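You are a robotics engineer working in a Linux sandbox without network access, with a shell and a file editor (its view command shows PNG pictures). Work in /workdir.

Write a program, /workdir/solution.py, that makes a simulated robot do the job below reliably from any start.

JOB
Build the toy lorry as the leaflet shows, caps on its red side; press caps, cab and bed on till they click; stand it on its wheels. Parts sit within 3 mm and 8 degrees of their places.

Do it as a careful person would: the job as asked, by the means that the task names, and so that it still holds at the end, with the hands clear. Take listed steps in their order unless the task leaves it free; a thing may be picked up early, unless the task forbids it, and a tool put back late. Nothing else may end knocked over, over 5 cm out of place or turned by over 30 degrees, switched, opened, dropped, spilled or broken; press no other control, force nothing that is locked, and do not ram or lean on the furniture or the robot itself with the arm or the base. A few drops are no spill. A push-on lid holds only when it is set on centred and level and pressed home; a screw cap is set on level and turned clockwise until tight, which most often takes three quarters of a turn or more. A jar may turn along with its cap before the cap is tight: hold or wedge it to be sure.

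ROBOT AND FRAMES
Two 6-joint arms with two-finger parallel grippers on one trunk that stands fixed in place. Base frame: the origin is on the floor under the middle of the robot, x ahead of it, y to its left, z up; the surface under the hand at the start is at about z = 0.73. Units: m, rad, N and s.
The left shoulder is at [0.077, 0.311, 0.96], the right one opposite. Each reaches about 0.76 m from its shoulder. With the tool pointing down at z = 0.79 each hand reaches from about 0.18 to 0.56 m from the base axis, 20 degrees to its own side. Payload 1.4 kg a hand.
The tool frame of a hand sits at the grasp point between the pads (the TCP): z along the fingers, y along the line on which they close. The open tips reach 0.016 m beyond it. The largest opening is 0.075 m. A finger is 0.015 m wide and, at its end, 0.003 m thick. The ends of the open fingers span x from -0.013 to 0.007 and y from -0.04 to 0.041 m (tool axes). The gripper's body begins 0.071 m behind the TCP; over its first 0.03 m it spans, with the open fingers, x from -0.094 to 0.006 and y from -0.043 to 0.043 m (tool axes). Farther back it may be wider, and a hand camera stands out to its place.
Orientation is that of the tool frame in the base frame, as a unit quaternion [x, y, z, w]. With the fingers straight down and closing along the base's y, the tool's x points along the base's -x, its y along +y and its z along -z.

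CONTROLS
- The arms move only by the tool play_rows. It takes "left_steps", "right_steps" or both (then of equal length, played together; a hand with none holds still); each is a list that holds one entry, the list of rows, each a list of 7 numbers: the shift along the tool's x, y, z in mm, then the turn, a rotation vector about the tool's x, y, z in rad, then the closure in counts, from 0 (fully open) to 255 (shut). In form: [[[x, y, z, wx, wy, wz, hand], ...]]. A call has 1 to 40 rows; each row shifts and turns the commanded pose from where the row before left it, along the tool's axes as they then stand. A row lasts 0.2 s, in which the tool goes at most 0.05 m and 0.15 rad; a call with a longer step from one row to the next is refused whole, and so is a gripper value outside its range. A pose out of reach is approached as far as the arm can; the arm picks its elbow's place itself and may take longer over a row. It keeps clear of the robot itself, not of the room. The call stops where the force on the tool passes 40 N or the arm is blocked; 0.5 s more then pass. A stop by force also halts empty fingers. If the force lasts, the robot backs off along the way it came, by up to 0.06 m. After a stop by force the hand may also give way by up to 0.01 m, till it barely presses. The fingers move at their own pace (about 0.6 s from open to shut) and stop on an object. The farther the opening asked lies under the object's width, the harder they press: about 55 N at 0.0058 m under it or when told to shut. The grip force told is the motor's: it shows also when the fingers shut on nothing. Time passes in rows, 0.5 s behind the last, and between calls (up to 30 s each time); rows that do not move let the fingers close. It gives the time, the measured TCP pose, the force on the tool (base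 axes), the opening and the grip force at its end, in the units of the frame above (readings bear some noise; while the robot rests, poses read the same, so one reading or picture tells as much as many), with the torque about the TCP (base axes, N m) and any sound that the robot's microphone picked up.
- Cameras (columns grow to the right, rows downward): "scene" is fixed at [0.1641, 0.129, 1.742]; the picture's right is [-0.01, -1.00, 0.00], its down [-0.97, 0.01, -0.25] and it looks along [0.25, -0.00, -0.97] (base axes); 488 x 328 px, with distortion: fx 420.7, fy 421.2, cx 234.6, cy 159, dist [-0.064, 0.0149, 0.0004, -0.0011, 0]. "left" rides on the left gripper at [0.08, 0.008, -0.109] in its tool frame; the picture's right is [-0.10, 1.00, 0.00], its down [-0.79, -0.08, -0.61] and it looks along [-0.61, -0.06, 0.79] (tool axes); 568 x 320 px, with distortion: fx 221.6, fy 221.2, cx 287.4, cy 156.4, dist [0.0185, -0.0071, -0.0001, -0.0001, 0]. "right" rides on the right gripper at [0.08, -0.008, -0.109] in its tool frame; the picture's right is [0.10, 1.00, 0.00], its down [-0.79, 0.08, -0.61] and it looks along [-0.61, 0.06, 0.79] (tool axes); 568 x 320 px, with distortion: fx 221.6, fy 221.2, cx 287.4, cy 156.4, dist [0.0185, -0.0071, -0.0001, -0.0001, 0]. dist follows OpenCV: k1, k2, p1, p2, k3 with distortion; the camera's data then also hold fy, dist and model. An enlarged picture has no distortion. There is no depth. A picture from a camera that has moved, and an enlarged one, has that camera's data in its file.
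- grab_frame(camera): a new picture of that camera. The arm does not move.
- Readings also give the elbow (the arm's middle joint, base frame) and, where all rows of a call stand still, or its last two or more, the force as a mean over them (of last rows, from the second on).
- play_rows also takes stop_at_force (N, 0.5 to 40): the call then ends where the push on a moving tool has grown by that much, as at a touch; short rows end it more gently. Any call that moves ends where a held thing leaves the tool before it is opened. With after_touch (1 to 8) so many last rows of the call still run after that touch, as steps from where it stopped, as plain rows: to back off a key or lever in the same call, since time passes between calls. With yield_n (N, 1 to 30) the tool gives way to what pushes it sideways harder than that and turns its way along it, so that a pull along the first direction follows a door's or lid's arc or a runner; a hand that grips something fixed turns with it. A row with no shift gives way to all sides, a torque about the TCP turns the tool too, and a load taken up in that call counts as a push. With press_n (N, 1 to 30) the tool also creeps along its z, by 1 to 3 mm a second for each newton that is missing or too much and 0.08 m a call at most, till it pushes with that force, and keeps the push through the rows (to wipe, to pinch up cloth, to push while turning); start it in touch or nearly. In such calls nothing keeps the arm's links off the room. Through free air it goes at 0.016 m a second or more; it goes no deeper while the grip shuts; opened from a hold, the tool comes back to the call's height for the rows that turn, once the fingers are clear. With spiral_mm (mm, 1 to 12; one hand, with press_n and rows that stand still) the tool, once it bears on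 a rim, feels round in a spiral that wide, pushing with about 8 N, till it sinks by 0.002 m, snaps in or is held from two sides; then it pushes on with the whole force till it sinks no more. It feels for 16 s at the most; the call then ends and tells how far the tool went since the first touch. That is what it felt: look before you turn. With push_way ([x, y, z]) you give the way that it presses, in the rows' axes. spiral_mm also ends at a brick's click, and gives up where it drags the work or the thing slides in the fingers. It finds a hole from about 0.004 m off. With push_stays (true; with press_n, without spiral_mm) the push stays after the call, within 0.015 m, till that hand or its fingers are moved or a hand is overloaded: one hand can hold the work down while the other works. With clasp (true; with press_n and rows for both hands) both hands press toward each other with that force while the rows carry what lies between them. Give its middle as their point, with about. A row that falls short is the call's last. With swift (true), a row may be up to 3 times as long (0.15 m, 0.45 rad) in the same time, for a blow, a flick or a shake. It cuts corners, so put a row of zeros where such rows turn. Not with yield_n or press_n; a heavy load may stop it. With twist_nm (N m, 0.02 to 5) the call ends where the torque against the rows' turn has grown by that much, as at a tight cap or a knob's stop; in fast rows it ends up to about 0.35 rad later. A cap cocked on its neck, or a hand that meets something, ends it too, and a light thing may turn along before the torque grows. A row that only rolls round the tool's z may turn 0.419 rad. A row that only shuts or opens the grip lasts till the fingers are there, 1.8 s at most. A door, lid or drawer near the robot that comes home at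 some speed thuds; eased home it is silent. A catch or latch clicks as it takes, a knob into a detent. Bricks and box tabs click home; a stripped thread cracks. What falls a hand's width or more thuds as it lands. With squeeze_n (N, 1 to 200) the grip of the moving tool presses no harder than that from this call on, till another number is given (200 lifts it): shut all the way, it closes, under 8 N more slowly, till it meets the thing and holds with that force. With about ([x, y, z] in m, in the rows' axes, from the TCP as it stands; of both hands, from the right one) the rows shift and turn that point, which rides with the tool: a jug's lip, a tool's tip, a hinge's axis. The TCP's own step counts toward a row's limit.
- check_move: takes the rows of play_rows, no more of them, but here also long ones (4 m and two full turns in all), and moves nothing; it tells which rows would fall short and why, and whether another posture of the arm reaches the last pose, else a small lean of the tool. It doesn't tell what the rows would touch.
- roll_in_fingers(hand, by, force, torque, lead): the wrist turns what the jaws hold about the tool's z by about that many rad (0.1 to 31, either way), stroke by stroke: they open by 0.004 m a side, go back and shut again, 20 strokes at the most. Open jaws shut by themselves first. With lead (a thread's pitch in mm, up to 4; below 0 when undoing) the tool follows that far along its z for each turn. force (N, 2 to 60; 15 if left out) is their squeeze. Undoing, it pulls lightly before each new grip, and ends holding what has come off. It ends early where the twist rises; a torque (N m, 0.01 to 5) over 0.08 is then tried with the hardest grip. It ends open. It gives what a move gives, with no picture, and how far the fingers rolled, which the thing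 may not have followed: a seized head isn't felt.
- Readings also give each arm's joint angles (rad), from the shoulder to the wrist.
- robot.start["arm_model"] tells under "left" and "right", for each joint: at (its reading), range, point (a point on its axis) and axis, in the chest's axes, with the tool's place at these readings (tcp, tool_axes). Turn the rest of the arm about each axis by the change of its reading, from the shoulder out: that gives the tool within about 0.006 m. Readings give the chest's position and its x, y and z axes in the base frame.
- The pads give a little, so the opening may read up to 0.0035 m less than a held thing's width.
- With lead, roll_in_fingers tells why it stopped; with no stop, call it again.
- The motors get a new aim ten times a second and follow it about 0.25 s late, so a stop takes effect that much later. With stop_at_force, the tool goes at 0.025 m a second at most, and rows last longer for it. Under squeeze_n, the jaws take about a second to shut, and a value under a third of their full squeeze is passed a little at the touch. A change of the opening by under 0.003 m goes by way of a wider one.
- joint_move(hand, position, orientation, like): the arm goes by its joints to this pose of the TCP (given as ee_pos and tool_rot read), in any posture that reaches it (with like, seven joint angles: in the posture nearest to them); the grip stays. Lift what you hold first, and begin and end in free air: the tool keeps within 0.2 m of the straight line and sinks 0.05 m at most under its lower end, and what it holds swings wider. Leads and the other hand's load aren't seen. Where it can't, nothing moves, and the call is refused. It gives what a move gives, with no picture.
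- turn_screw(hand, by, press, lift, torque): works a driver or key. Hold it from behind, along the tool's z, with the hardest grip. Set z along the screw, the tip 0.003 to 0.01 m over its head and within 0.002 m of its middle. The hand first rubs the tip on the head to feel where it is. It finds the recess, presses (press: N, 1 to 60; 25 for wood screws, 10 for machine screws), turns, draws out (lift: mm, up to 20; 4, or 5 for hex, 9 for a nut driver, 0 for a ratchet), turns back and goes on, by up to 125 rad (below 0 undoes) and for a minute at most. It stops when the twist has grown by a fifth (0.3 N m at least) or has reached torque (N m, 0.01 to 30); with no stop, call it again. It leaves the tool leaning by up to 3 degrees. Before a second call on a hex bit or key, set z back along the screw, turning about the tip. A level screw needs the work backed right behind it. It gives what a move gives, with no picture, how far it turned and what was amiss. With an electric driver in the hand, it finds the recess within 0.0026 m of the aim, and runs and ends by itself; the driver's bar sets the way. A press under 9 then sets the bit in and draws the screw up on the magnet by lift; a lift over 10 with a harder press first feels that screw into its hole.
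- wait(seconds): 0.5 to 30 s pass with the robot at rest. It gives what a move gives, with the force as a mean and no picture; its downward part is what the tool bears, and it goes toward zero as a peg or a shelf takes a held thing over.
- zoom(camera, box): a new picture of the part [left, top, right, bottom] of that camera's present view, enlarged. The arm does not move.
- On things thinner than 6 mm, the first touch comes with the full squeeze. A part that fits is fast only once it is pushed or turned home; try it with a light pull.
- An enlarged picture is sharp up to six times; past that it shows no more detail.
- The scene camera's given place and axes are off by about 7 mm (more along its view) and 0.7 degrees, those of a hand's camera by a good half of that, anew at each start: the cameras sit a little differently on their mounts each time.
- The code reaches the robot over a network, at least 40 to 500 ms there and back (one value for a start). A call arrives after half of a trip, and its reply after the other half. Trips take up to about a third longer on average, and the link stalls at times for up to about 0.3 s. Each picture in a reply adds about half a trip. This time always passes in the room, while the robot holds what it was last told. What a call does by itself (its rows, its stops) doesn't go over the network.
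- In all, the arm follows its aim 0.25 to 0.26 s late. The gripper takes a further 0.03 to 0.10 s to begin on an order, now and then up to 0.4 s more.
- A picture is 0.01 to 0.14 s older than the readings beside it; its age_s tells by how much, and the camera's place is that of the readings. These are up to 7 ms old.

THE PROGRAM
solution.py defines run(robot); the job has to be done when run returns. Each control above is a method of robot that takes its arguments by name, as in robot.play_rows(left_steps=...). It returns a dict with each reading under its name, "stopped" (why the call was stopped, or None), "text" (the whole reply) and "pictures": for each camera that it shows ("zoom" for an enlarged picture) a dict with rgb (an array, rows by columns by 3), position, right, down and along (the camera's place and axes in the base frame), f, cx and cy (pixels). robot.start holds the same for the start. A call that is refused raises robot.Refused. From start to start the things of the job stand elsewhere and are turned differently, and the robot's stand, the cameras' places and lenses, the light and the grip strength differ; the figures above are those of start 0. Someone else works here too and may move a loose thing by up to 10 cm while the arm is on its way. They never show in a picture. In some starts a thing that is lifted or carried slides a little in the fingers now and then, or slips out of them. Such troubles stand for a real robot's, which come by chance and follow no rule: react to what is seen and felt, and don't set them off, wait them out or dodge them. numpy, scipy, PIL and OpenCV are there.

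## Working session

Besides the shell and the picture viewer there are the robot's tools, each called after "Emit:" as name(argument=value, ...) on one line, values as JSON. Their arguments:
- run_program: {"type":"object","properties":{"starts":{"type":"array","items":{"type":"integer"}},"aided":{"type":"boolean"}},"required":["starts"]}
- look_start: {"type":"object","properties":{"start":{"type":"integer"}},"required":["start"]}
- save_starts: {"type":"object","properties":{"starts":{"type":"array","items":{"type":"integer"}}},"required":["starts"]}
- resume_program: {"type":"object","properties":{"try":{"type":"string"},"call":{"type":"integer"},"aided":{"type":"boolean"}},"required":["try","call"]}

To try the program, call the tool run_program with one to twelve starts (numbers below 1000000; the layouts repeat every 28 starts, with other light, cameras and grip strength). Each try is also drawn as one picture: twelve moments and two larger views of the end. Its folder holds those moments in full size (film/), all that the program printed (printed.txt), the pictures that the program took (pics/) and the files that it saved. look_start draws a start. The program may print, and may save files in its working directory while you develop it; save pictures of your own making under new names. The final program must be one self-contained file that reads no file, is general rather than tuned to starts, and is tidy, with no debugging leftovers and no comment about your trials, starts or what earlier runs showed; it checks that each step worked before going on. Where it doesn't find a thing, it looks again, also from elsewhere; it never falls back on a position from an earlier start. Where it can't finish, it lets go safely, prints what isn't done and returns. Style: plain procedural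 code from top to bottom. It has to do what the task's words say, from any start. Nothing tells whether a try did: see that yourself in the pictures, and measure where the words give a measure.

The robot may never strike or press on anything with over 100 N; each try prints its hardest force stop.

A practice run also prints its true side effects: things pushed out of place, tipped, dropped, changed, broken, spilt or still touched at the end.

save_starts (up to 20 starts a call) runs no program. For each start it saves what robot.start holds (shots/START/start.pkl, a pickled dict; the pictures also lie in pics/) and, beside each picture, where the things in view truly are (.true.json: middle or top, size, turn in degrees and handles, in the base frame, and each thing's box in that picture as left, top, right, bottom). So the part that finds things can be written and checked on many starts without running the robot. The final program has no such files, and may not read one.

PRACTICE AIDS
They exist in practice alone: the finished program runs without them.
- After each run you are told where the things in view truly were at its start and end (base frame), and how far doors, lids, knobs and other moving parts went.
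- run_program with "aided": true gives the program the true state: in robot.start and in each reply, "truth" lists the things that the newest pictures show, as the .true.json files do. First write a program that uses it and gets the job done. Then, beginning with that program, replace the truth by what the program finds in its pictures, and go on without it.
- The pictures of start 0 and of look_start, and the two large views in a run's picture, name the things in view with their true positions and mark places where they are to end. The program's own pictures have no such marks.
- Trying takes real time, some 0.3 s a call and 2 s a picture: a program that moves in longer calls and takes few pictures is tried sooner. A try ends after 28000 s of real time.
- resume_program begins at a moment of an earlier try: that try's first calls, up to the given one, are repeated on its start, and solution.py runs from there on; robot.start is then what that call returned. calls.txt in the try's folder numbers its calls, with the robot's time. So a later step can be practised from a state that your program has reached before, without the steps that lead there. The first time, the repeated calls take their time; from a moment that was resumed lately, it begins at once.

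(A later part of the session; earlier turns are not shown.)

```bash
cd /workdir && cat src/65_survey.py src/70_planning.py
```

```text
# ---------------------------------------------------------------- looking round

NEAR_LOOK, FAR_LOOK = (0.1, 1.8, 1.42), (0.55, 1.15, 1.42)
FIRST_LOOKS = [(12, NEAR_LOOK, 0), (-22, NEAR_LOOK, 0)] + [(swing, FAR_LOOK, 0) for swing in (-55, -28, -2, 24)]
FURTHER_LOOKS = [(swing, FAR_LOOK, roll) for swing in (-42, -15, 12) for roll in (-80, 80)] + [
    (swing, NEAR_LOOK, roll) for swing in (-45, 0, 40) for roll in (-70, 70)]


def look_posture(arm, look):
    swing, reach, roll = look
    return np.r_[swing * DEG * OUTWARD[arm.hand], reach, 0, roll * DEG]


def call_on(w, arm):
    """Parks the other arm, so that this one has the table to itself."""
    for other in w.arms.values():
        if other is not arm:
            park(w, other)
    w.busy = arm


def look_from(w, arm, look):
    call_on(w, arm)
    set_opening(w, arm, 0)
    travel(w, arm, look_posture(arm, look))


def looks_toward(w, point):
    """All looks of both arms, those first that have this point well in view above the fingers."""
    def off_middle(option):
        arm, look = option
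        seen = apply(inverse(tool_pose(arm.hand, look_posture(arm, look)) @ arm.mount), point)
        return norm(seen[:2] + (0, 0.35 * seen[2])) + 0.3 * abs(seen[2] - 0.25) + 0.05 * (arm is not w.busy)

    return sorted(itertools.product(w.arms.values(), FIRST_LOOKS + FURTHER_LOOKS), key=off_middle)


def surroundings(points, margin):
    return np.vstack([points + step for step in np.r_[np.eye(3), -np.eye(3)] * margin])


def look_for(w, thing):
    """Whether the thing shows plainly where it should be, seen from where the hand is or else from elsewhere."""
    for option in [None] + looks_toward(w, where(thing)[:3, 3])[:4]:
        if option:
            look_from(w, *option)
        view = picture(w, w.busy, surroundings(corners_of(thing, where(thing)), play_of(w, thing)))
        if (thing.kind == "chassis" or share_in_view(w, view, thing) > 0.55) and thing in measure_all(w, view):
            return True
    return False


def is_sure(thing):
    """One glimpse may be of a shadow; of a thing with a front it also has to be sure which end that is."""
    return thing.seen > 2 and (thing.kind not in HAS_FRONT or thing.direction > 12)


def is_as_expected(w, view):
    """Where several known things are in view, at least one of them shows in its place."""
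    due = [thing for thing in w.things if thing.seen > 2 and share_in_view(w, view, thing) > 0.6]
    return len(due) < 2 or any(is_good(fit(w, view, thing), 0.8) for thing in due)


def look_round(w, arm, about=None):
    """Takes in what is in view, and looks closely at parts that have hardly been seen so far."""
    for _ in range(8):
        view = picture(w, arm, about)
        if is_as_expected(w, view):
            break
    notice(w, view, w.sought)
    for thing in [thing for kind in w.sought for thing in loose(w, kind) if thing.seen < 3]:
        if share_in_view(w, view, thing) > 0.5:
            thing.seen += 1
            if not measure(w, picture(w, arm, corners_of(thing, where(thing))), thing):
                drop_thing(w, thing)


def search(w, kind, count):
    """Looks over the table until so many parts of the kind are sure: first where one was seen, and round the jig."""
    for thing in loose(w, kind):
        if not is_sure(thing):
            w.last_seen[kind] = spot_under(thing)
    square = np.array([(x, y, 0) for x in (-0.1, 0.1) for y in (-0.1, 0.1)])
    for arm, look in looks_toward(w, w.last_seen.setdefault(kind, spot_under(w.jig))):
        for spot in (None, w.last_seen[kind], spot_under(w.jig)):
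            if sum(map(is_sure, loose(w, kind))) >= count:
                return
            if spot is None:
                look_from(w, arm, look)
            look_round(w, arm, None if spot is None else square + spot)


def find(w, kind):
    search(w, kind, 1)
    if not loose(w, kind):
        raise Setback(f"no {kind} is to be seen")
    return [thing for thing in loose(w, kind) if is_sure(thing)] or loose(w, kind)


def learn_camera(w, arm):
    """Finds the camera's seat from a look at the open fingers."""
    tips = np.array([(7, y, z) for y in (-55, 55) for z in (24, -30)]) * MM
    set_opening(w, arm, FULL_OPENING)
    for look in FIRST_LOOKS:
        travel(w, arm, look_posture(arm, look))
        if find_fingertips(w, picture(w, arm, apply(where(arm), tips))):
            return
    raise Setback(f"the {arm.hand} camera does not show the fingers")


def survey(w):
    """Looks over the whole table with both hands and finds the jig and the parts."""
    views = []
    for thing in children(w, w.table):
        drop_thing(w, thing)
    for arm in w.arms.values():
        call_on(w, arm)
        learn_camera(w, arm)
    for looks in (FIRST_LOOKS, FURTHER_LOOKS):
        for arm in sorted(w.arms.values(), key=lambda arm: arm is not w.busy):
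            for look in looks:
                look_from(w, arm, look)
                views.append(picture(w, arm))
            balance_colours(w, arm, [view for view in views if view.arm is arm])
        if read_survey(w, views):
            kit = [thing for thing in children(w, w.table) if thing.seen > 2]
            w.bench = ConvexHull(np.vstack([corners_of(thing, where(thing)) for thing in kit])[:, :2]).equations
            if not all(axle.seen or look_for(w, axle) for axle in w.axles):
                raise Setback("the jig shows without its axles")
            return
    raise Setback("the jig is not to be seen")


# ---------------------------------------------------------------- choosing a grip and a posture
# A place lists the poses on its parent at which a part may end, each with a cost. The part arrives `hover` above
# them. From `rise` above them it is clear of the axle or the pegs; it may be let go up to `slide` above them.

FINGER_ENDS = np.array([(7, 0, 16), (-4.9, 0, 16), (-9, 0, 7)]) * MM
BEST_UP = leaning((0, 0, 0), 0, 15 * DEG)[2, :3]
RELEASE_OPENING = 10 * MM
LOOK_HEIGHT, LONGEST_SLIDE = 35 * MM, 42 * MM
CAMERA_ON_TOOL = np.array([80, 0, -109]) * MM
DIPS = [(pose(R=turn_x(angle * DEG)), angle**2 / 5) for angle in (0, -3.5, 3.5, -7, 7)]
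MAKESHIFT, FAILED, HIDDEN, DETOUR, EASY, HARD = 8, 6, 25, 8, 25, 45


@functools.lru_cache(None)
def turns(kind):
    """The turns about its own z that leave a part looking the same."""
    step = 15 if kind in ROUND else 180 if kind == "bed" else 360
    return [pose(R=turn_z(angle * DEG)) for angle in range(0, 360, step)]


def turned_over(kind):
    return pose((0, 0, HEIGHT[kind]), turn_x(np.pi))


@functools.lru_cache(None)
def symmetries(kind):
    return turns(kind) + [turn @ turned_over(kind) for turn in turns(kind) if kind in ("wheel", "spacer")]


def pinches(kind):
    """Frames on a part along whose y the fingers can close, each with the width there and a cost."""
    width, across, upright = WIDTH[kind] / MM, turn_z(np.pi / 2), np.eye(3)
    if kind in ROUND:
        listed = [((0, 0, 7), upright, width, 0), ((3.5, 0, 11), upright, width, MAKESHIFT)]
    elif kind == "chassis":
        listed = [((x, 0, 11), upright, width, abs(x) / 9) for x in (0, -15, 15, -60, 60)]
        listed += [((16, y, 9), turn_x(np.pi / 2), 18, 6) for y in (-14, 14)]
    elif kind == "cab":
        listed = [((0, 0, 27), upright, width, 0), ((0, 0, 20), across, 60, 3)]
        listed += [(at, upright, width, MAKESHIFT) for at in ((-24, 0, 42), (24, 0, 22))]
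    else:
        listed = [((x, 0, 21), upright, width, abs(x) / 6) for x in (0, -36, 36)]
        listed += [((0, y, 14), turn_x(np.pi / 2), 28, 6) for y in (-22, 22)]
        listed += [((x, 25, 26), upright, 4, MAKESHIFT) for x in (-30, 0, 30)]
        listed += [((48, y, 26), across, 4, MAKESHIFT) for y in (-6, 6)]
    return [(pose(np.multiply(at, MM), R), width * MM, cost) for at, R, width, cost in listed]


def skews(kind, width):
    """Small turns of the hand that the part follows as the fingers shut, each with a cost."""
    tilt, twist = min(20 * DEG, 8 * MM / width), (5 if kind in ROUND else 12) * DEG
    return [(pose(R=turn_z(b * twist) @ turn_x(a * tilt)), 2 * abs(a) + 2 * abs(b) * (kind not in ROUND))
            for a in (0, -1, 1) for b in (0, -1, 1)]


def grips(thing, makeshift):
    """Ways to hold a thing as it lies: the tool's pose on it before the fingers shut (entry) and after (T).

    The makeshift ones, near an edge or askew, serve to fetch a part that lies where it is hard to reach."""
    up, found = where(thing)[2, :3].round(1), []
    floor = (corners_of(thing, np.eye(4)) @ up).min() + (3.5 if thing.kind == "cap" else 2.5) * MM
    leans = [*range(-180, 180, 5 if makeshift or abs(up[1]) > 0.9 else 10), 45, 52, 53.5, 58]
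    for (frame, width, cost), side, lean in itertools.product(pinches(thing.kind), (0, np.pi), leans):
        opening = wide_enough(width, (13 if makeshift else 18) * MM)
        ends = np.vstack([FINGER_ENDS + (0, y, 0) for y in (-opening / 2, opening / 2)])
        square = frame @ leaning((0, 0, 0), side, lean * DEG) @ pose(-PINCH)
        from_side = thing.kind == "chassis" and abs(square[1, 1] * up[1]) > 0.9 and abs(np.cos(lean * DEG)) > 0.4
        if (square[:3, 2] @ up < -0.45 or from_side) and (makeshift or cost < MAKESHIFT):
            for skew, extra in DIPS if from_side else skews(thing.kind, width)[:None if makeshift else 1]:
                turn = frame @ skew @ inverse(frame)
                entry = turn @ square
                if not from_side:
                    entry = shifted(entry, max(floor - (apply(entry, ends) @ up).min(), 0) * up)
                if entry[:3, 2] @ up < 0.01:
                    found.append(Record(entry=entry, T=inverse(turn) @ entry, width=width, opening=opening,
                                        cost=cost + extra + makeshift * MAKESHIFT / 2))
    return found


def is_level(T):
    return T[2, 2] > -0.3


def way_out(T, rise):
    """Two steps from the tool pose T: one that draws the fingers clear, and one to where the hand can look from."""
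    if is_level(T):
        return np.array([-27 * MM * T[:3, 2], -33 * MM * T[:3, 2] + 80 * MM * UP])
    return np.outer([rise, rise + LOOK_HEIGHT], UP)


def height_of(thing):
    return np.ptp(corners_of(thing, where(thing))[:, 2])


def joint_room(q):
    return np.minimum(q - JOINT_LOW, JOINT_HIGH - q) - [0, 0, 0, 0, 0.12, 0]


def strain(arm, q):
    """A cost that grows as a joint gives far or nears its end; endless beyond."""
    room = joint_room(q - arm.x[OFFSET])
    if room.min() < 0.03:
        return np.inf
    bend = give(arm, q)
    room = np.minimum(room, joint_room(q + bend))
    return np.inf if room.min() < 0.03 else np.sum(0.12 / room) + (norm(bend) / 0.24)**4


def crowding(scene, arm, q, on_tool):
    """A cost that grows as the arm comes near things; endless where it would touch them."""
    free = freedom(scene, arm_spheres(arm, q, on_tool))
    return np.inf if free.min() < 0.1 else np.sum(2 * np.maximum(1 - free, 0) / free**2)


def hiding(scene, T, point):
    """A cost that grows as things come between this point and the camera of a hand at T."""
    cone = np.linspace((*point, 2 * MM), (*apply(T, CAMERA_ON_TOOL), 12 * MM), 24)
    return HIDDEN * np.clip(-(freedom(scene, cone[3:]) * scene.rooms).min() / (12 * MM), 0, 3)


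def ill_luck(arm, T):
    """A cost for tool poses like those at which an attempt has failed."""
    return FAILED * sum(np.exp(-norm(difference(T, other) / spread(30, 15))**2) for other in arm.failed)


def best_stance(arm, scene, on_tool, options, rise, hover, slide=None, watched=None):
    """The cheapest of these (cost, tool pose, item) to come in to. A part that is put has a slide."""
    def path_cost(stance):
        heights = np.linspace(stance.low, rise, 2 + int((rise - stance.low) / (25 * MM)))
        steps = list(np.outer([*heights, hover], UP))
        if is_level(stance.T):
            steps = steps[:1 if slide is None else None] + list(steps[0] + way_out(stance.T, rise))
        worst = 0
        for q in (joints_toward(arm, shifted(stance.T, step)) for step in steps):
            if worst < np.inf:
                worst = max(worst, crowding(scene, arm, q, on_tool) + strain(arm, q) / 2)
        if worst == np.inf or watched is None:
            return worst
        return worst + np.mean([hiding(scene, shifted(stance.T, step), watched) for step in steps[:-1]])

    stances = []
    for cost, T, item in options:
        cost += 8 * norm(T[2, :3] - BEST_UP)**2 + strain(arm, joints_at(arm, shifted(T, rise * UP))) / 4
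        if cost == np.inf:
            continue
        cost += ill_luck(arm, T)
        for low in np.arange(0, (slide or 0) + MM, 6 * MM):
            lowest = strain(arm, joints_at(arm, shifted(T, low * UP)))
            stances.append((cost + low / (15 * MM) + lowest / 4, Record(T=T, item=item, low=low)))
    return cheapest(stances, path_cost)


def wide_enough(width, spare):
    return min(width + spare, FULL_OPENING)


def plan_pick(arm, thing, grip, scene):
    """The cost of taking the thing with this grip, and the stance, whose item is the thing's turn that suits best."""
    T, corners = where(thing), corners_of(thing, where(thing))
    options = [(0, T @ turn @ grip.entry, turn) for turn in symmetries(thing.kind)
               if T[2, :3] @ turn[:3, :3] @ T[2, :3] > 0.97]
    top = None if is_level(T @ grip.entry) else (*corners.mean(0)[:2], corners[:, 2].max())
    on_tool, rise = hand_spheres(round(grip.opening / MM)), height_of(thing)
    return best_stance(arm, scene, on_tool, options, rise, rise + LOOK_HEIGHT, watched=top)


def plan_put(arm, place, grip, scene, slack=0):
    """The cost of bringing a part held with this grip to the place, and the stance, whose item is its pose there."""
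    frame = where(place.parent)
    on_tool = hand_spheres(round(wide_enough(grip.width, RELEASE_OPENING) / MM))
    options = [(cost, frame @ T @ grip.T, T) for cost, T in place.poses]
    return best_stance(arm, scene, on_tool, options, place.rise, place.hover, place.slide + slack)


def scene_at(w, arm, thing, without=()):
    return obstacles(w, arm, ROOM_TO_WORK, [base_of(w, thing)], without)


def ways_to_take(w, thing, makeshift, without=()):
    """Each arm with each grip on the thing that it can come in to, and what that costs."""
    found = []
    for arm in w.arms.values():
        scene = scene_at(w, arm, thing, without)
        for grip in grips(thing, makeshift):
            cost = grip.cost + 0.7 * (arm is not w.busy)
            found.append((cost + plan_pick(arm, thing, grip, scene)[0], (arm, grip)))
    return [way for way in found if way[0] < np.inf]


def plan_move(w, thing, place, without=(), ways=None):
    """The cheapest way for one arm to take the thing to the place, as if the things in `without` were gone."""
    scenes = {arm: obstacles(w, arm, ROOM_TO_WORK, [base_of(w, place.parent)], [thing, *without])
              for arm in w.arms.values()}
    ways = ways_to_take(w, thing, False, without) if ways is None else ways
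    cost, way = cheapest(ways, lambda way: plan_put(way[0], place, way[1], scenes[way[0]])[0])
    arm, grip = way or (None, None)
    return Record(cost=cost, thing=thing, place=place, arm=arm, grip=grip)


# ---------------------------------------------------------------- the places of the parts

MIDDLE = (0.38, 0)
STOPS = (MIDDLE, (0.38, 0.22), (0.38, -0.22))
REACH, SWEEP, SWEEP_GAP = 0.69, 60 * MM, 10 * MM


def new_place(kind, parent, poses, rise, slide=0, clicks=False):
    return Record(kind=kind, parent=parent, poses=poses, rise=rise, hover=rise + LOOK_HEIGHT, slide=slide,
                  clicks=clicks)


def place_on_axle(kind, axle, height):
    poses, rise = [(0, pose((0, 0, height)) @ turn) for turn in turns(kind)], AXLE_LENGTH - height
    return new_place(kind, axle, poses, rise, np.clip(rise - 25 * MM, 0, LONGEST_SLIDE), clicks=kind == "cap")


def place_for_chassis(jig, height):
    red_side_up = pose((0, -AXLE_HEIGHT, JIG_TOP + height + CHASSIS_WIDTH / 2), turn_x(-np.pi / 2))
    poses = [(0, pose(R=turn_z(angle)) @ red_side_up) for angle in (0, np.pi)]
    return new_place("chassis", jig, poses, AXLE_LENGTH - height, LONGEST_SLIDE)


def place_on_deck(kind, chassis):
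    """The bed comes after the cab, and has to arrive above its roof."""
    place = new_place(kind, chassis, [(0, ON_DECK[kind] @ turn) for turn in turns(kind)], PEG_LENGTH, clicks=True)
    place.hover += LOOK_HEIGHT * (kind == "bed")
    return place


def place_on_table(w, thing, spots):
    poses = [(cost, T @ turn) for cost, T in spots if cost < np.inf for turn in turns(thing.kind)]
    return new_place(thing.kind, w.table, poses, 10 * MM)


def distance_from_arms(spot):
    return min(norm((spot - base)[:2]) for base in BASE.values())


def sweep_from(T, spot):
    """The sideways shift with which the chassis at the pose T sweeps a part at this spot along."""
    return SWEEP * T[:3, 1] * np.sign(T[:3, 1] @ (spot - T[:3, 3]))


def place_for_sweeping(w, chassis, thing):
    """Poses beside a far part from which an end of the chassis can sweep it toward an arm."""
    scene, spot, poses = obstacles(w, w.busy, ROOM_TO_WORK, [thing], [chassis, thing]), spot_under(thing), []
    beside = (CHASSIS_WIDTH + WIDTH[thing.kind]) / 2 + SWEEP_GAP
    for heading, x, y in itertools.product(range(0, 360, 10), (-65 * MM, 65 * MM), (-beside, beside)):
        T = pose(spot, turn_z(heading * DEG)) @ pose((x, y, 2 * MM))
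        way = sweep_from(T, spot)
        gain = distance_from_arms(spot) - distance_from_arms(spot + way)
        swept = np.vstack([load_spheres(w, part, shifted(start, share * way))
                           for part, start in ((chassis, T), (thing, where(thing))) for share in (0, 0.5, 1)])
        if gain > SWEEP / 4 and freedom(scene, swept)[1:].min() > 0.5:
            poses.append((400 * (SWEEP - gain), inverse(where(thing)) @ T))
    return new_place("chassis", thing, poses, 20 * MM)


def free_spots(w, thing, rests, around):
    """For each rest and turn, the best free pose near the point `around` on the part of the table where the kit lay."""
    scene = obstacles(w, w.busy, 70 * MM, [w.table], [thing])
    points, found = load_spheres(w, thing, np.eye(4))[:, :3], []
    grid = [(20 * norm(np.subtract(spot, around)), spot)
            for spot in itertools.product(np.arange(0.2, 0.7, 0.025), np.arange(-0.4, 0.41, 0.025))]
    for rest in rests:
        for yaw in range(0, 360, 360 if thing.kind in ROUND and abs(rest[2, 2]) > 0.9 else 30):
            T = pose(R=turn_z(yaw * DEG)) @ rest

            def lack_of_room(spot):
                spheres = np.pad(apply(T, points) + (*spot, TABLE_Z), ((0, 0), (0, 1)))
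                if (spheres[:, :2] @ w.bench[:, :2].T + w.bench[:, 2]).max() > 10 * MM:
                    return np.inf
                free = freedom(scene, spheres)[1:].min()
                return 12 * max(1 - free, 0)**2 if free > 0.15 else np.inf

            cost, spot = cheapest(grid, lack_of_room)
            if spot is not None:
                found.append((cost, shifted(T, (*spot, 0))))
    return found


# ---------------------------------------------------------------- choosing the next move


def cost_of(move):
    return move.cost


def least_cost(ways):
    return min([cost for cost, _ in ways], default=np.inf)


def plan_laying(w, thing, rests, later, without):
    """The cheapest move of the thing to a free spot on the table; later() gives the cost of what is to follow."""
    moves, now = [], (thing.parent, thing.T)
    ways = ways_to_take(w, thing, False, without)
    if least_cost(ways) > EASY / 2 and not children(w, thing):
        ways += ways_to_take(w, thing, True, without)
    for around in STOPS:
        spots = []
        for cost, T in free_spots(w, thing, rests, around):
            thing.parent, thing.T = w.table, T
            spots.append((cost + later(), T))
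            thing.parent, thing.T = now
        moves.append(plan_move(w, thing, place_on_table(w, thing, spots), without, ways))
        if moves[-1].cost < least_cost(ways) + EASY:
            break
    return min(moves, key=cost_of)


def plan_stop(w, thing, later, without=()):
    """The move that sets the thing upright on the table; failing that, one that lays it so that the next move can."""
    def cost_of_righting():
        return least_cost(way for way in ways_to_take(w, thing, False, without) if way[1][1].T[2, 2] < -0.45)

    move = plan_laying(w, thing, w.rests[thing.kind][:1], later, without)
    if move.cost == np.inf and where(thing)[2, 2] < 0.9:
        move = plan_laying(w, thing, w.rests[thing.kind][1:], cost_of_righting, without)
        move.cost += HARD
    return move


def plan_route(w, things, place, without):
    """The first move on the cheapest route of one of these things to the place: straight, or by way of the table."""
    options = [(20 * norm(spot_under(thing) - spot_under(place.parent)), thing) for thing in things]
    straight = functools.lru_cache(None)(lambda thing: plan_move(w, thing, place, without))
    best = straight(cheapest(options, lambda thing: straight(thing).cost)[1] or things[0])
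    for _, thing in sorted(options, key=lambda option: option[0]):
        if best.cost > (EASY if best.place is place else HARD):
            stop = plan_stop(w, thing, lambda: DETOUR + plan_move(w, thing, place, without).cost, without)
            best = min(best, stop, key=cost_of)
    return best


def cost_when_built(w, thing):
    """What it would cost to take the thing with the whole stack on the jig."""
    stack = add_thing(w, "stack", w.jig, np.eye(4), spread(0, 0))
    cost = least_cost(ways_to_take(w, thing, False))
    drop_thing(w, stack)
    return cost


def next_move(w, things, plan):
    """The move that plan(without) gives; where other loose parts are in its way, one that clears a part away."""
    move = plan([])
    others = [thing for kind in PARTS for thing in loose(w, kind) if thing not in things and not children(w, thing)]
    if move.cost < 2 * DETOUR or not others:
        return move
    wanted = plan(others)

    def cost_with(other):
        without = [thing for thing in others if thing is not other]
        taking = plan_pick(wanted.arm, wanted.thing, wanted.grip, scene_at(w, wanted.arm, wanted.thing, without))[0]
        return plan_move(w, wanted.thing, wanted.place, without, [(taking, (wanted.arm, wanted.grip))]).cost

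    if wanted.cost + 2 * DETOUR < move.cost:
        blocker = max(others, key=cost_with)
        return min(move, plan_stop(w, blocker, lambda: DETOUR + cost_with(blocker)), key=cost_of)
    return move
```

```bash
cd /workdir && cat src/dev.py; cat v/at.py; ls v | head -100; ls runs | tail -30
```

```text
import pickle, time, sys, traceback, types
np.set_printoptions(precision=1, suppress=True, linewidth=200)
NAMES={'toy wheel':'wheel','short spacer':'spacer','red cap':'cap','lorry chassis':'chassis','lorry cab':'cab','load bed':'bed','steel axle':'axle'}
DEV=Record(calls=0,truth=[],t=0,log=open('log.txt','w'),texts=open('texts.txt','w'),shots=True,seen='',place=None,step=0)
sys.modules['rec']=types.ModuleType('rec'); sys.modules['rec'].Record=Record; Record.__module__='rec'
def upgrade(w):
    if len(w.arms['left'].x)==24:
        ix=np.r_[0:24,27:51,54:len(w.P)+6]; P=np.zeros((len(w.P)+6,)*2); P[np.ix_(ix,ix)]=w.P; w.P=P
        for k,a in enumerate(w.arms.values()): a.x=np.r_[a.x,0,0,0]; a.rows=27*k+np.arange(27)
    for t in w.things:
        if t.kind=='stand': t.shapes=SHAPES['stand']
        t.__dict__.setdefault('support',1)
    w.__dict__.setdefault('sought',list(PARTS)); w.__dict__.setdefault('setbacks',0)
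    return w
def restore(robot,path):
    DEV.calls,DEV.step,w=pickle.load(open(path,'rb')); upgrade(w); w.robot=Spy(robot); [a.__dict__.setdefault('load',0) for a in w.arms.values()]; w.__dict__.setdefault('stacked',([t.T for t in w.things if t.kind=='chassis']+[None])[0]); return w
def say(*a):
    print('%4d %5.0f'%(DEV.calls,DEV.t),*a,file=DEV.log,flush=True)
class Spy:
    def __init__(s,robot): s.r=robot; s.start=robot.start; s.Refused=robot.Refused
    def __getattr__(s,name):
        def call(**k):
            DEV.calls+=1
            if DEV.calls>LIMIT: raise TooLong()
            r=getattr(s.r,name)(**k); DEV.t=r.get('t',DEV.t)
            if r.get('truth'): DEV.truth=r['truth']
            if name!='zoom': print(DEV.calls,name,{a:b for a,b in k.items() if 'steps' not in a},r['text'],file=DEV.texts,flush=True)
            if r.get('stopped'): say('STOPPED',r['stopped'])
            for l in r['text'].splitlines():
                if l.startswith('heard'): say('HEARD',l)
            return r
        return call
def true_of(t):
    c=where(t)@np.r_[0,0,0.051 if t.kind=='axle' else 0.0125 if t.kind=='chassis' else HEIGHT[t.kind]/2,1]
    L=[x for x in DEV.truth if NAMES.get(x['name'])==t.kind]
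    if not L: return None,c[:3]
    return min(L,key=lambda x:norm(np.array(x['centre'])-c[:3])),c[:3]
def wrap(name,before=None,after=None):
    f=globals()[name]
    def g(*a,**k):
        if before: before(*a,**k)
        r=f(*a,**k)
        if after: after(r,*a,**k)
        return r
    globals()[name]=g
def dump(w,name):
    r=w.robot; w.robot=None
    pickle.dump((DEV.calls,DEV.step,w),open(name,'wb')); w.robot=r
def overlay(w,view):
    im=np.clip(255*(np.clip(view.rgb[:,:,::-1],0,255)/255)**0.7,0,255).astype(np.uint8).copy(); C=camera_pose(view.arm)
    for t in w.things:
        if t.kind in PLAINEST_FIRST and t.shapes:
            p,n,k,sh=outline(view,t,inverse(C)@where(t),solids_in_view(w,view,t))
            for u in pixels(view,p): cv2.circle(im,tuple(int(x) for x in np.rint(u)),1,(0,255,0),-1)
    cv2.imwrite('o%04d.jpg'%view.call,im,[cv2.IMWRITE_JPEG_QUALITY,85])
def _pic(v,w,arm,about=None): v.call=DEV.calls
wrap('picture',after=_pic)
def _fit(r,w,view,thing,*a,**k): thing.last=r and tuple(round(float(x),2) for x in (r.support,r.surprise,r.share))
wrap('fit',after=_fit)
def _ma(r,w,view):
    if DEV.shots and hasattr(w,'jig'): overlay(w,view)
    DEV.seen=' '.join('%s%s%.2f/%.1f'%(t.kind[:3],'+' if t in r else '-',*t.last[:2]) for t in w.things if getattr(t,'last',None) and (t.last[2]>0.3 or t in r))
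wrap('measure_all',after=_ma)
def relerr(w,arm):
    s=''
    for t in children(w,arm):
        P=DEV.place
        if P is None or P.parent is w.table or P.parent.parent is w.table and P.parent.kind in ROUND: continue
        o=P.parent if P.parent.kind!='jig' else w.axles[0]
        (a,ca),(b,cb)=true_of(t),true_of(o)
        if a and b:
            R=turn_z(b['yaw']*DEG-yaw_of(where(o))) if o.kind=='chassis' else np.eye(3)
            s+=' err%s tilt%s/%s'%((R@(ca-cb)-(np.array(a['centre'])-b['centre']))/MM,a['tilt'],b['tilt'])
    return s
def _ci(r,w,arm,aim,about,height):
    miss=difference(shifted(aim(),height*UP),where(arm))
    say(' in h%.0f miss'%(height/MM),miss[:3]/MM,relerr(w,arm),'|',DEV.seen)
wrap('come_in',after=_ci)
def _co(r,w,arm,thing,*a): say(' check',r,'tool z %.0f'%((where(arm)[2,3]-TABLE_Z)/MM),'|',DEV.seen)
wrap('check_on',after=_co)
def _an(r,w,view,thing,found):
    if r is not found: say('NUDGED',thing.kind,difference(r.pose,where(thing))/np.r_[[MM]*3,[DEG]*3],'%.2f/%.1f -> %.2f/%.1f'%(found.support,found.surprise,r.support,r.surprise))
wrap('after_nudge',after=_an)
def _st0(w,arm,goal,tol): DEV.c0=DEV.calls
def _st(r,w,arm,goal,tol): say(' settled',DEV.calls-DEV.c0,difference(goal,where(arm))[:3]/MM)
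wrap('settle',_st0,_st)
def _ha(r,arm,T): say(' height %.1f of %.1f'%(r/MM,DEV.place.rise/MM if DEV.place else 0),'side',(where(arm)-T)[:2,3]/MM,'turn',difference(where(arm),T)[3:]/DEG,'F',arm.force)
wrap('height_above',after=_ha)
def _pd(r,w,arm,force):
    P=DEV.place; t=children(w,arm)
    say(' push',force,'F',arm.force,'at',(inverse(where(P.parent))@where(t[0]))[:3,3]/MM if P and t else '')
wrap('push_down',after=_pd)
def _pick(w,arm,thing,grip): DEV.place=None; say('PICK',thing.kind,arm.hand,where(thing)[:3,3]*1000,'up',where(thing)[2,:3],'dir',thing.direction,'gripcost %.1f w%.0f'%(grip.cost,grip.width/MM))
def _picked(r,w,arm,thing,grip): say(' held',arm.opening/MM,difference(thing.T,inverse(grip.T))[:3]/MM,difference(thing.T,inverse(grip.T))[3:]/DEG,thing.last)
wrap('pick',_pick,_picked)
def _so(r,w,arm,T): say(' at lean %.0f q'%(np.arccos(-T[2,2])/DEG),(arm.q/DEG).round(),'|',DEV.seen)
wrap('stand_off',after=_so)
def _put(w,arm,thing,place,*a): DEV.place=place; say('PUT',thing.kind,'on',place.parent.kind)
wrap('put',_put)
def _lf(r,w,thing): say(' look_for',thing.kind,r,thing.T[:3,3]/MM,DEV.seen)
wrap('look_for',after=_lf)
def table_list(w): return ' '.join('%s%d(%.0f,%.0f%s)'%(t.kind[:3],t.seen,*(t.T[:2,3]*1000),'' if t.T[2,2]>0.9 or t.kind=='leaflet' else ' up%s'%t.T[2,:3].round(1)) for t in children(w,w.table))
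def _se0(w,kind,count): DEV.c1=DEV.calls
def _se(r,w,kind,count):
    if DEV.calls>DEV.c1: say('SEARCHED',kind,count,'calls',DEV.calls-DEV.c1,table_list(w))
wrap('search',_se0,_se)
def _ie(r,w,view):
    if not r: say('UNEXPECTED view')
wrap('is_as_expected',after=_ie)
def _sv(r,w): say('SURVEY',table_list(w))
wrap('survey',after=_sv)
def _nm0(*a): DEV.cpu=time.process_time()
def _nm(r,*a): say('MOVE cost %.1f'%r.cost,(r.thing.kind,r.place.parent.kind) if r.cost<np.inf else '','cpu %.0f'%(time.process_time()-DEV.cpu))
wrap('next_move',_nm0,_nm)
def _as(r,w,view,thing,found,deg):
    if r is not found: say('SLID',thing.kind,difference(inverse(where(view.arm))@r.pose,thing.T)/np.r_[[MM]*3,[DEG]*3],'%.2f/%.1f -> %.2f/%.1f'%(found.support,found.surprise,r.support,r.surprise))
wrap('after_slide',after=_as)
def _ash(r,w,view,thing,found):
    if r is not found: say('SHOVED',thing.kind,(inverse(where(thing))@r.pose)[:3,3]/MM,'%.2f/%.1f -> %.2f/%.1f'%(found.support,found.surprise,r.support,r.surprise))
wrap('after_shove',after=_ash)
def _ti(r,w,view,kind,starts,unseen):
    if r and hasattr(w,'bench'): say('NOTICED',kind,r.T[:3,3]/MM,r.T[2,:3],r.seen,r.last)
wrap('take_in',after=_ti)
_persist=persist
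def persist(w,step,*d):
    def guarded(w,*d):
        try: return step(w,*d)
        except (Setback,w.robot.Refused): raise
        except Exception: say('CRASH',traceback.format_exc()); raise TooLong()
    return _persist(w,guarded,*d)
def _fh0(f):
    def g(w):
        try: return f(w)
        except (Setback,w.robot.Refused): raise
        except Exception: say('CRASH',traceback.format_exc()); raise TooLong()
    return g
free_hand=_fh0(free_hand)
class TooLong(BaseException): pass
def _ps(w,step,*d): say('STEP',DEV.step,step.__name__,*d,'cpu %.0f'%time.process_time()); dump(w,'w%04d.pkl'%DEV.calls); DEV.step+=1
wrap('persist',_ps)
def _sb(self,*a): Exception.__init__(self,*a); say('SETBACK',*a)
Setback.__init__=_sb
DEV.mv=open('moves.txt','w')
def _pl0(w,arm,aims): DEV.q0,DEV.a0=arm.q.copy(),arm.aim.copy()
def _pl(r,w,arm,aims): print(DEV.calls,int(arm.hand=='left'),len(aims),len(children(w,arm)),*np.r_[DEV.q0,DEV.a0,aims[max(len(aims)-2,0)],arm.aim,arm.q,arm.force].round(5),file=DEV.mv,flush=True)
wrap('play',_pl0,_pl)
_run,_new_world,_steps=run,new_world,leaflet_steps
def run(robot):
    global new_world,leaflet_steps
    if RESUME:
        w=restore(robot,'/workdir/runs/'+RESUME); new_world=lambda r:w; leaflet_steps=lambda first=DEV.step:_steps()[first:]
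    try: _run(Spy(robot))
    except TooLong: say('GAVE UP')
RESUME=None; LIMIT=1250
"""python3 v/at.py RUN CALL: dumps the world as it is when call CALL+1 is about to be made -> v/st/RUN_CALL.pkl"""
import os,sys
RUN,CALL=sys.argv[1],int(sys.argv[2]); n=RUN[:3]
os.environ['CORE']='/workdir/v/core_%s.py'%n; os.environ['DEVF']='/workdir/v/dev_%s.py'%n
exec(open('/workdir/t_replay.py').read())
DEV.shots=False
def _pl(r,w,arm,aims):
    if DEV.calls==CALL: dump(w,'/workdir/v/st/%s_%d.pkl'%(RUN,CALL)); print('dumped'); raise Stop()
wrap('play',after=_pl)
try: state_at(RUN,CALL+1)
except AttributeError: pass
a.png
a.py
a24.py
a_blk.py
a_body.py
a_body2.py
at.py
b.png
body.py
body_R.pkl
c.png
c1.py
c2.py
cha.py
core22.py
core_026.py
core_028.py
core_031.py
core_035.py
core_038.py
core_039.py
core_040.py
core_044.py
core_046.py
cov.py
d2.py
d262.jpg
d263.jpg
d264.jpg
d265.jpg
d266.jpg
d267.jpg
d268.jpg
d269.jpg
d270.jpg
d3.py
d62.jpg
d63.jpg
d64.jpg
d65.jpg
d66.jpg
d68.jpg
dev22.py
dev_026.py
dev_028.py
dev_031.py
dev_035.py
dev_038.py
dev_039.py
dev_040.py
dev_044.py
dev_046.py
dev_all.py
drift.py
e1.py
e2.py
e3.py
e4.py
e5.py
e6.py
ed.py
end045.txt
endcheck.py
ends045.png
final_045.py
grab.py
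h1.txt
h2.txt
hol.py
jigs.py
l0.txt
l1.txt
l2.py
l3.py
l4.py
lagstat.py
lay.py
m.jpg
m.png
m1.png
m2.png
mk.py
o0.txt
o1.txt
o2.txt
p0.txt
p1.txt
p2.txt
p43.py
ph.py
ph369.png
ph393.png
ph453.png
ph455.png
ph474.png
ph488.png
ph510.png
ph537.png
ph559.png
probe2.py
045_start181
045_start187
045_start190
045_start193
045_start194
045_start195
046_start169
046_start171
046_start173
046_start174
046_start175
046_start177
046_start179
046_start180
046_start182
046_start183
046_start184
046_start185
047_start197
047_start199
047_start203
047_start204
047_start207
047_start209
047_start211
047_start214
047_start216
047_start217
047_start219
047_start220
```

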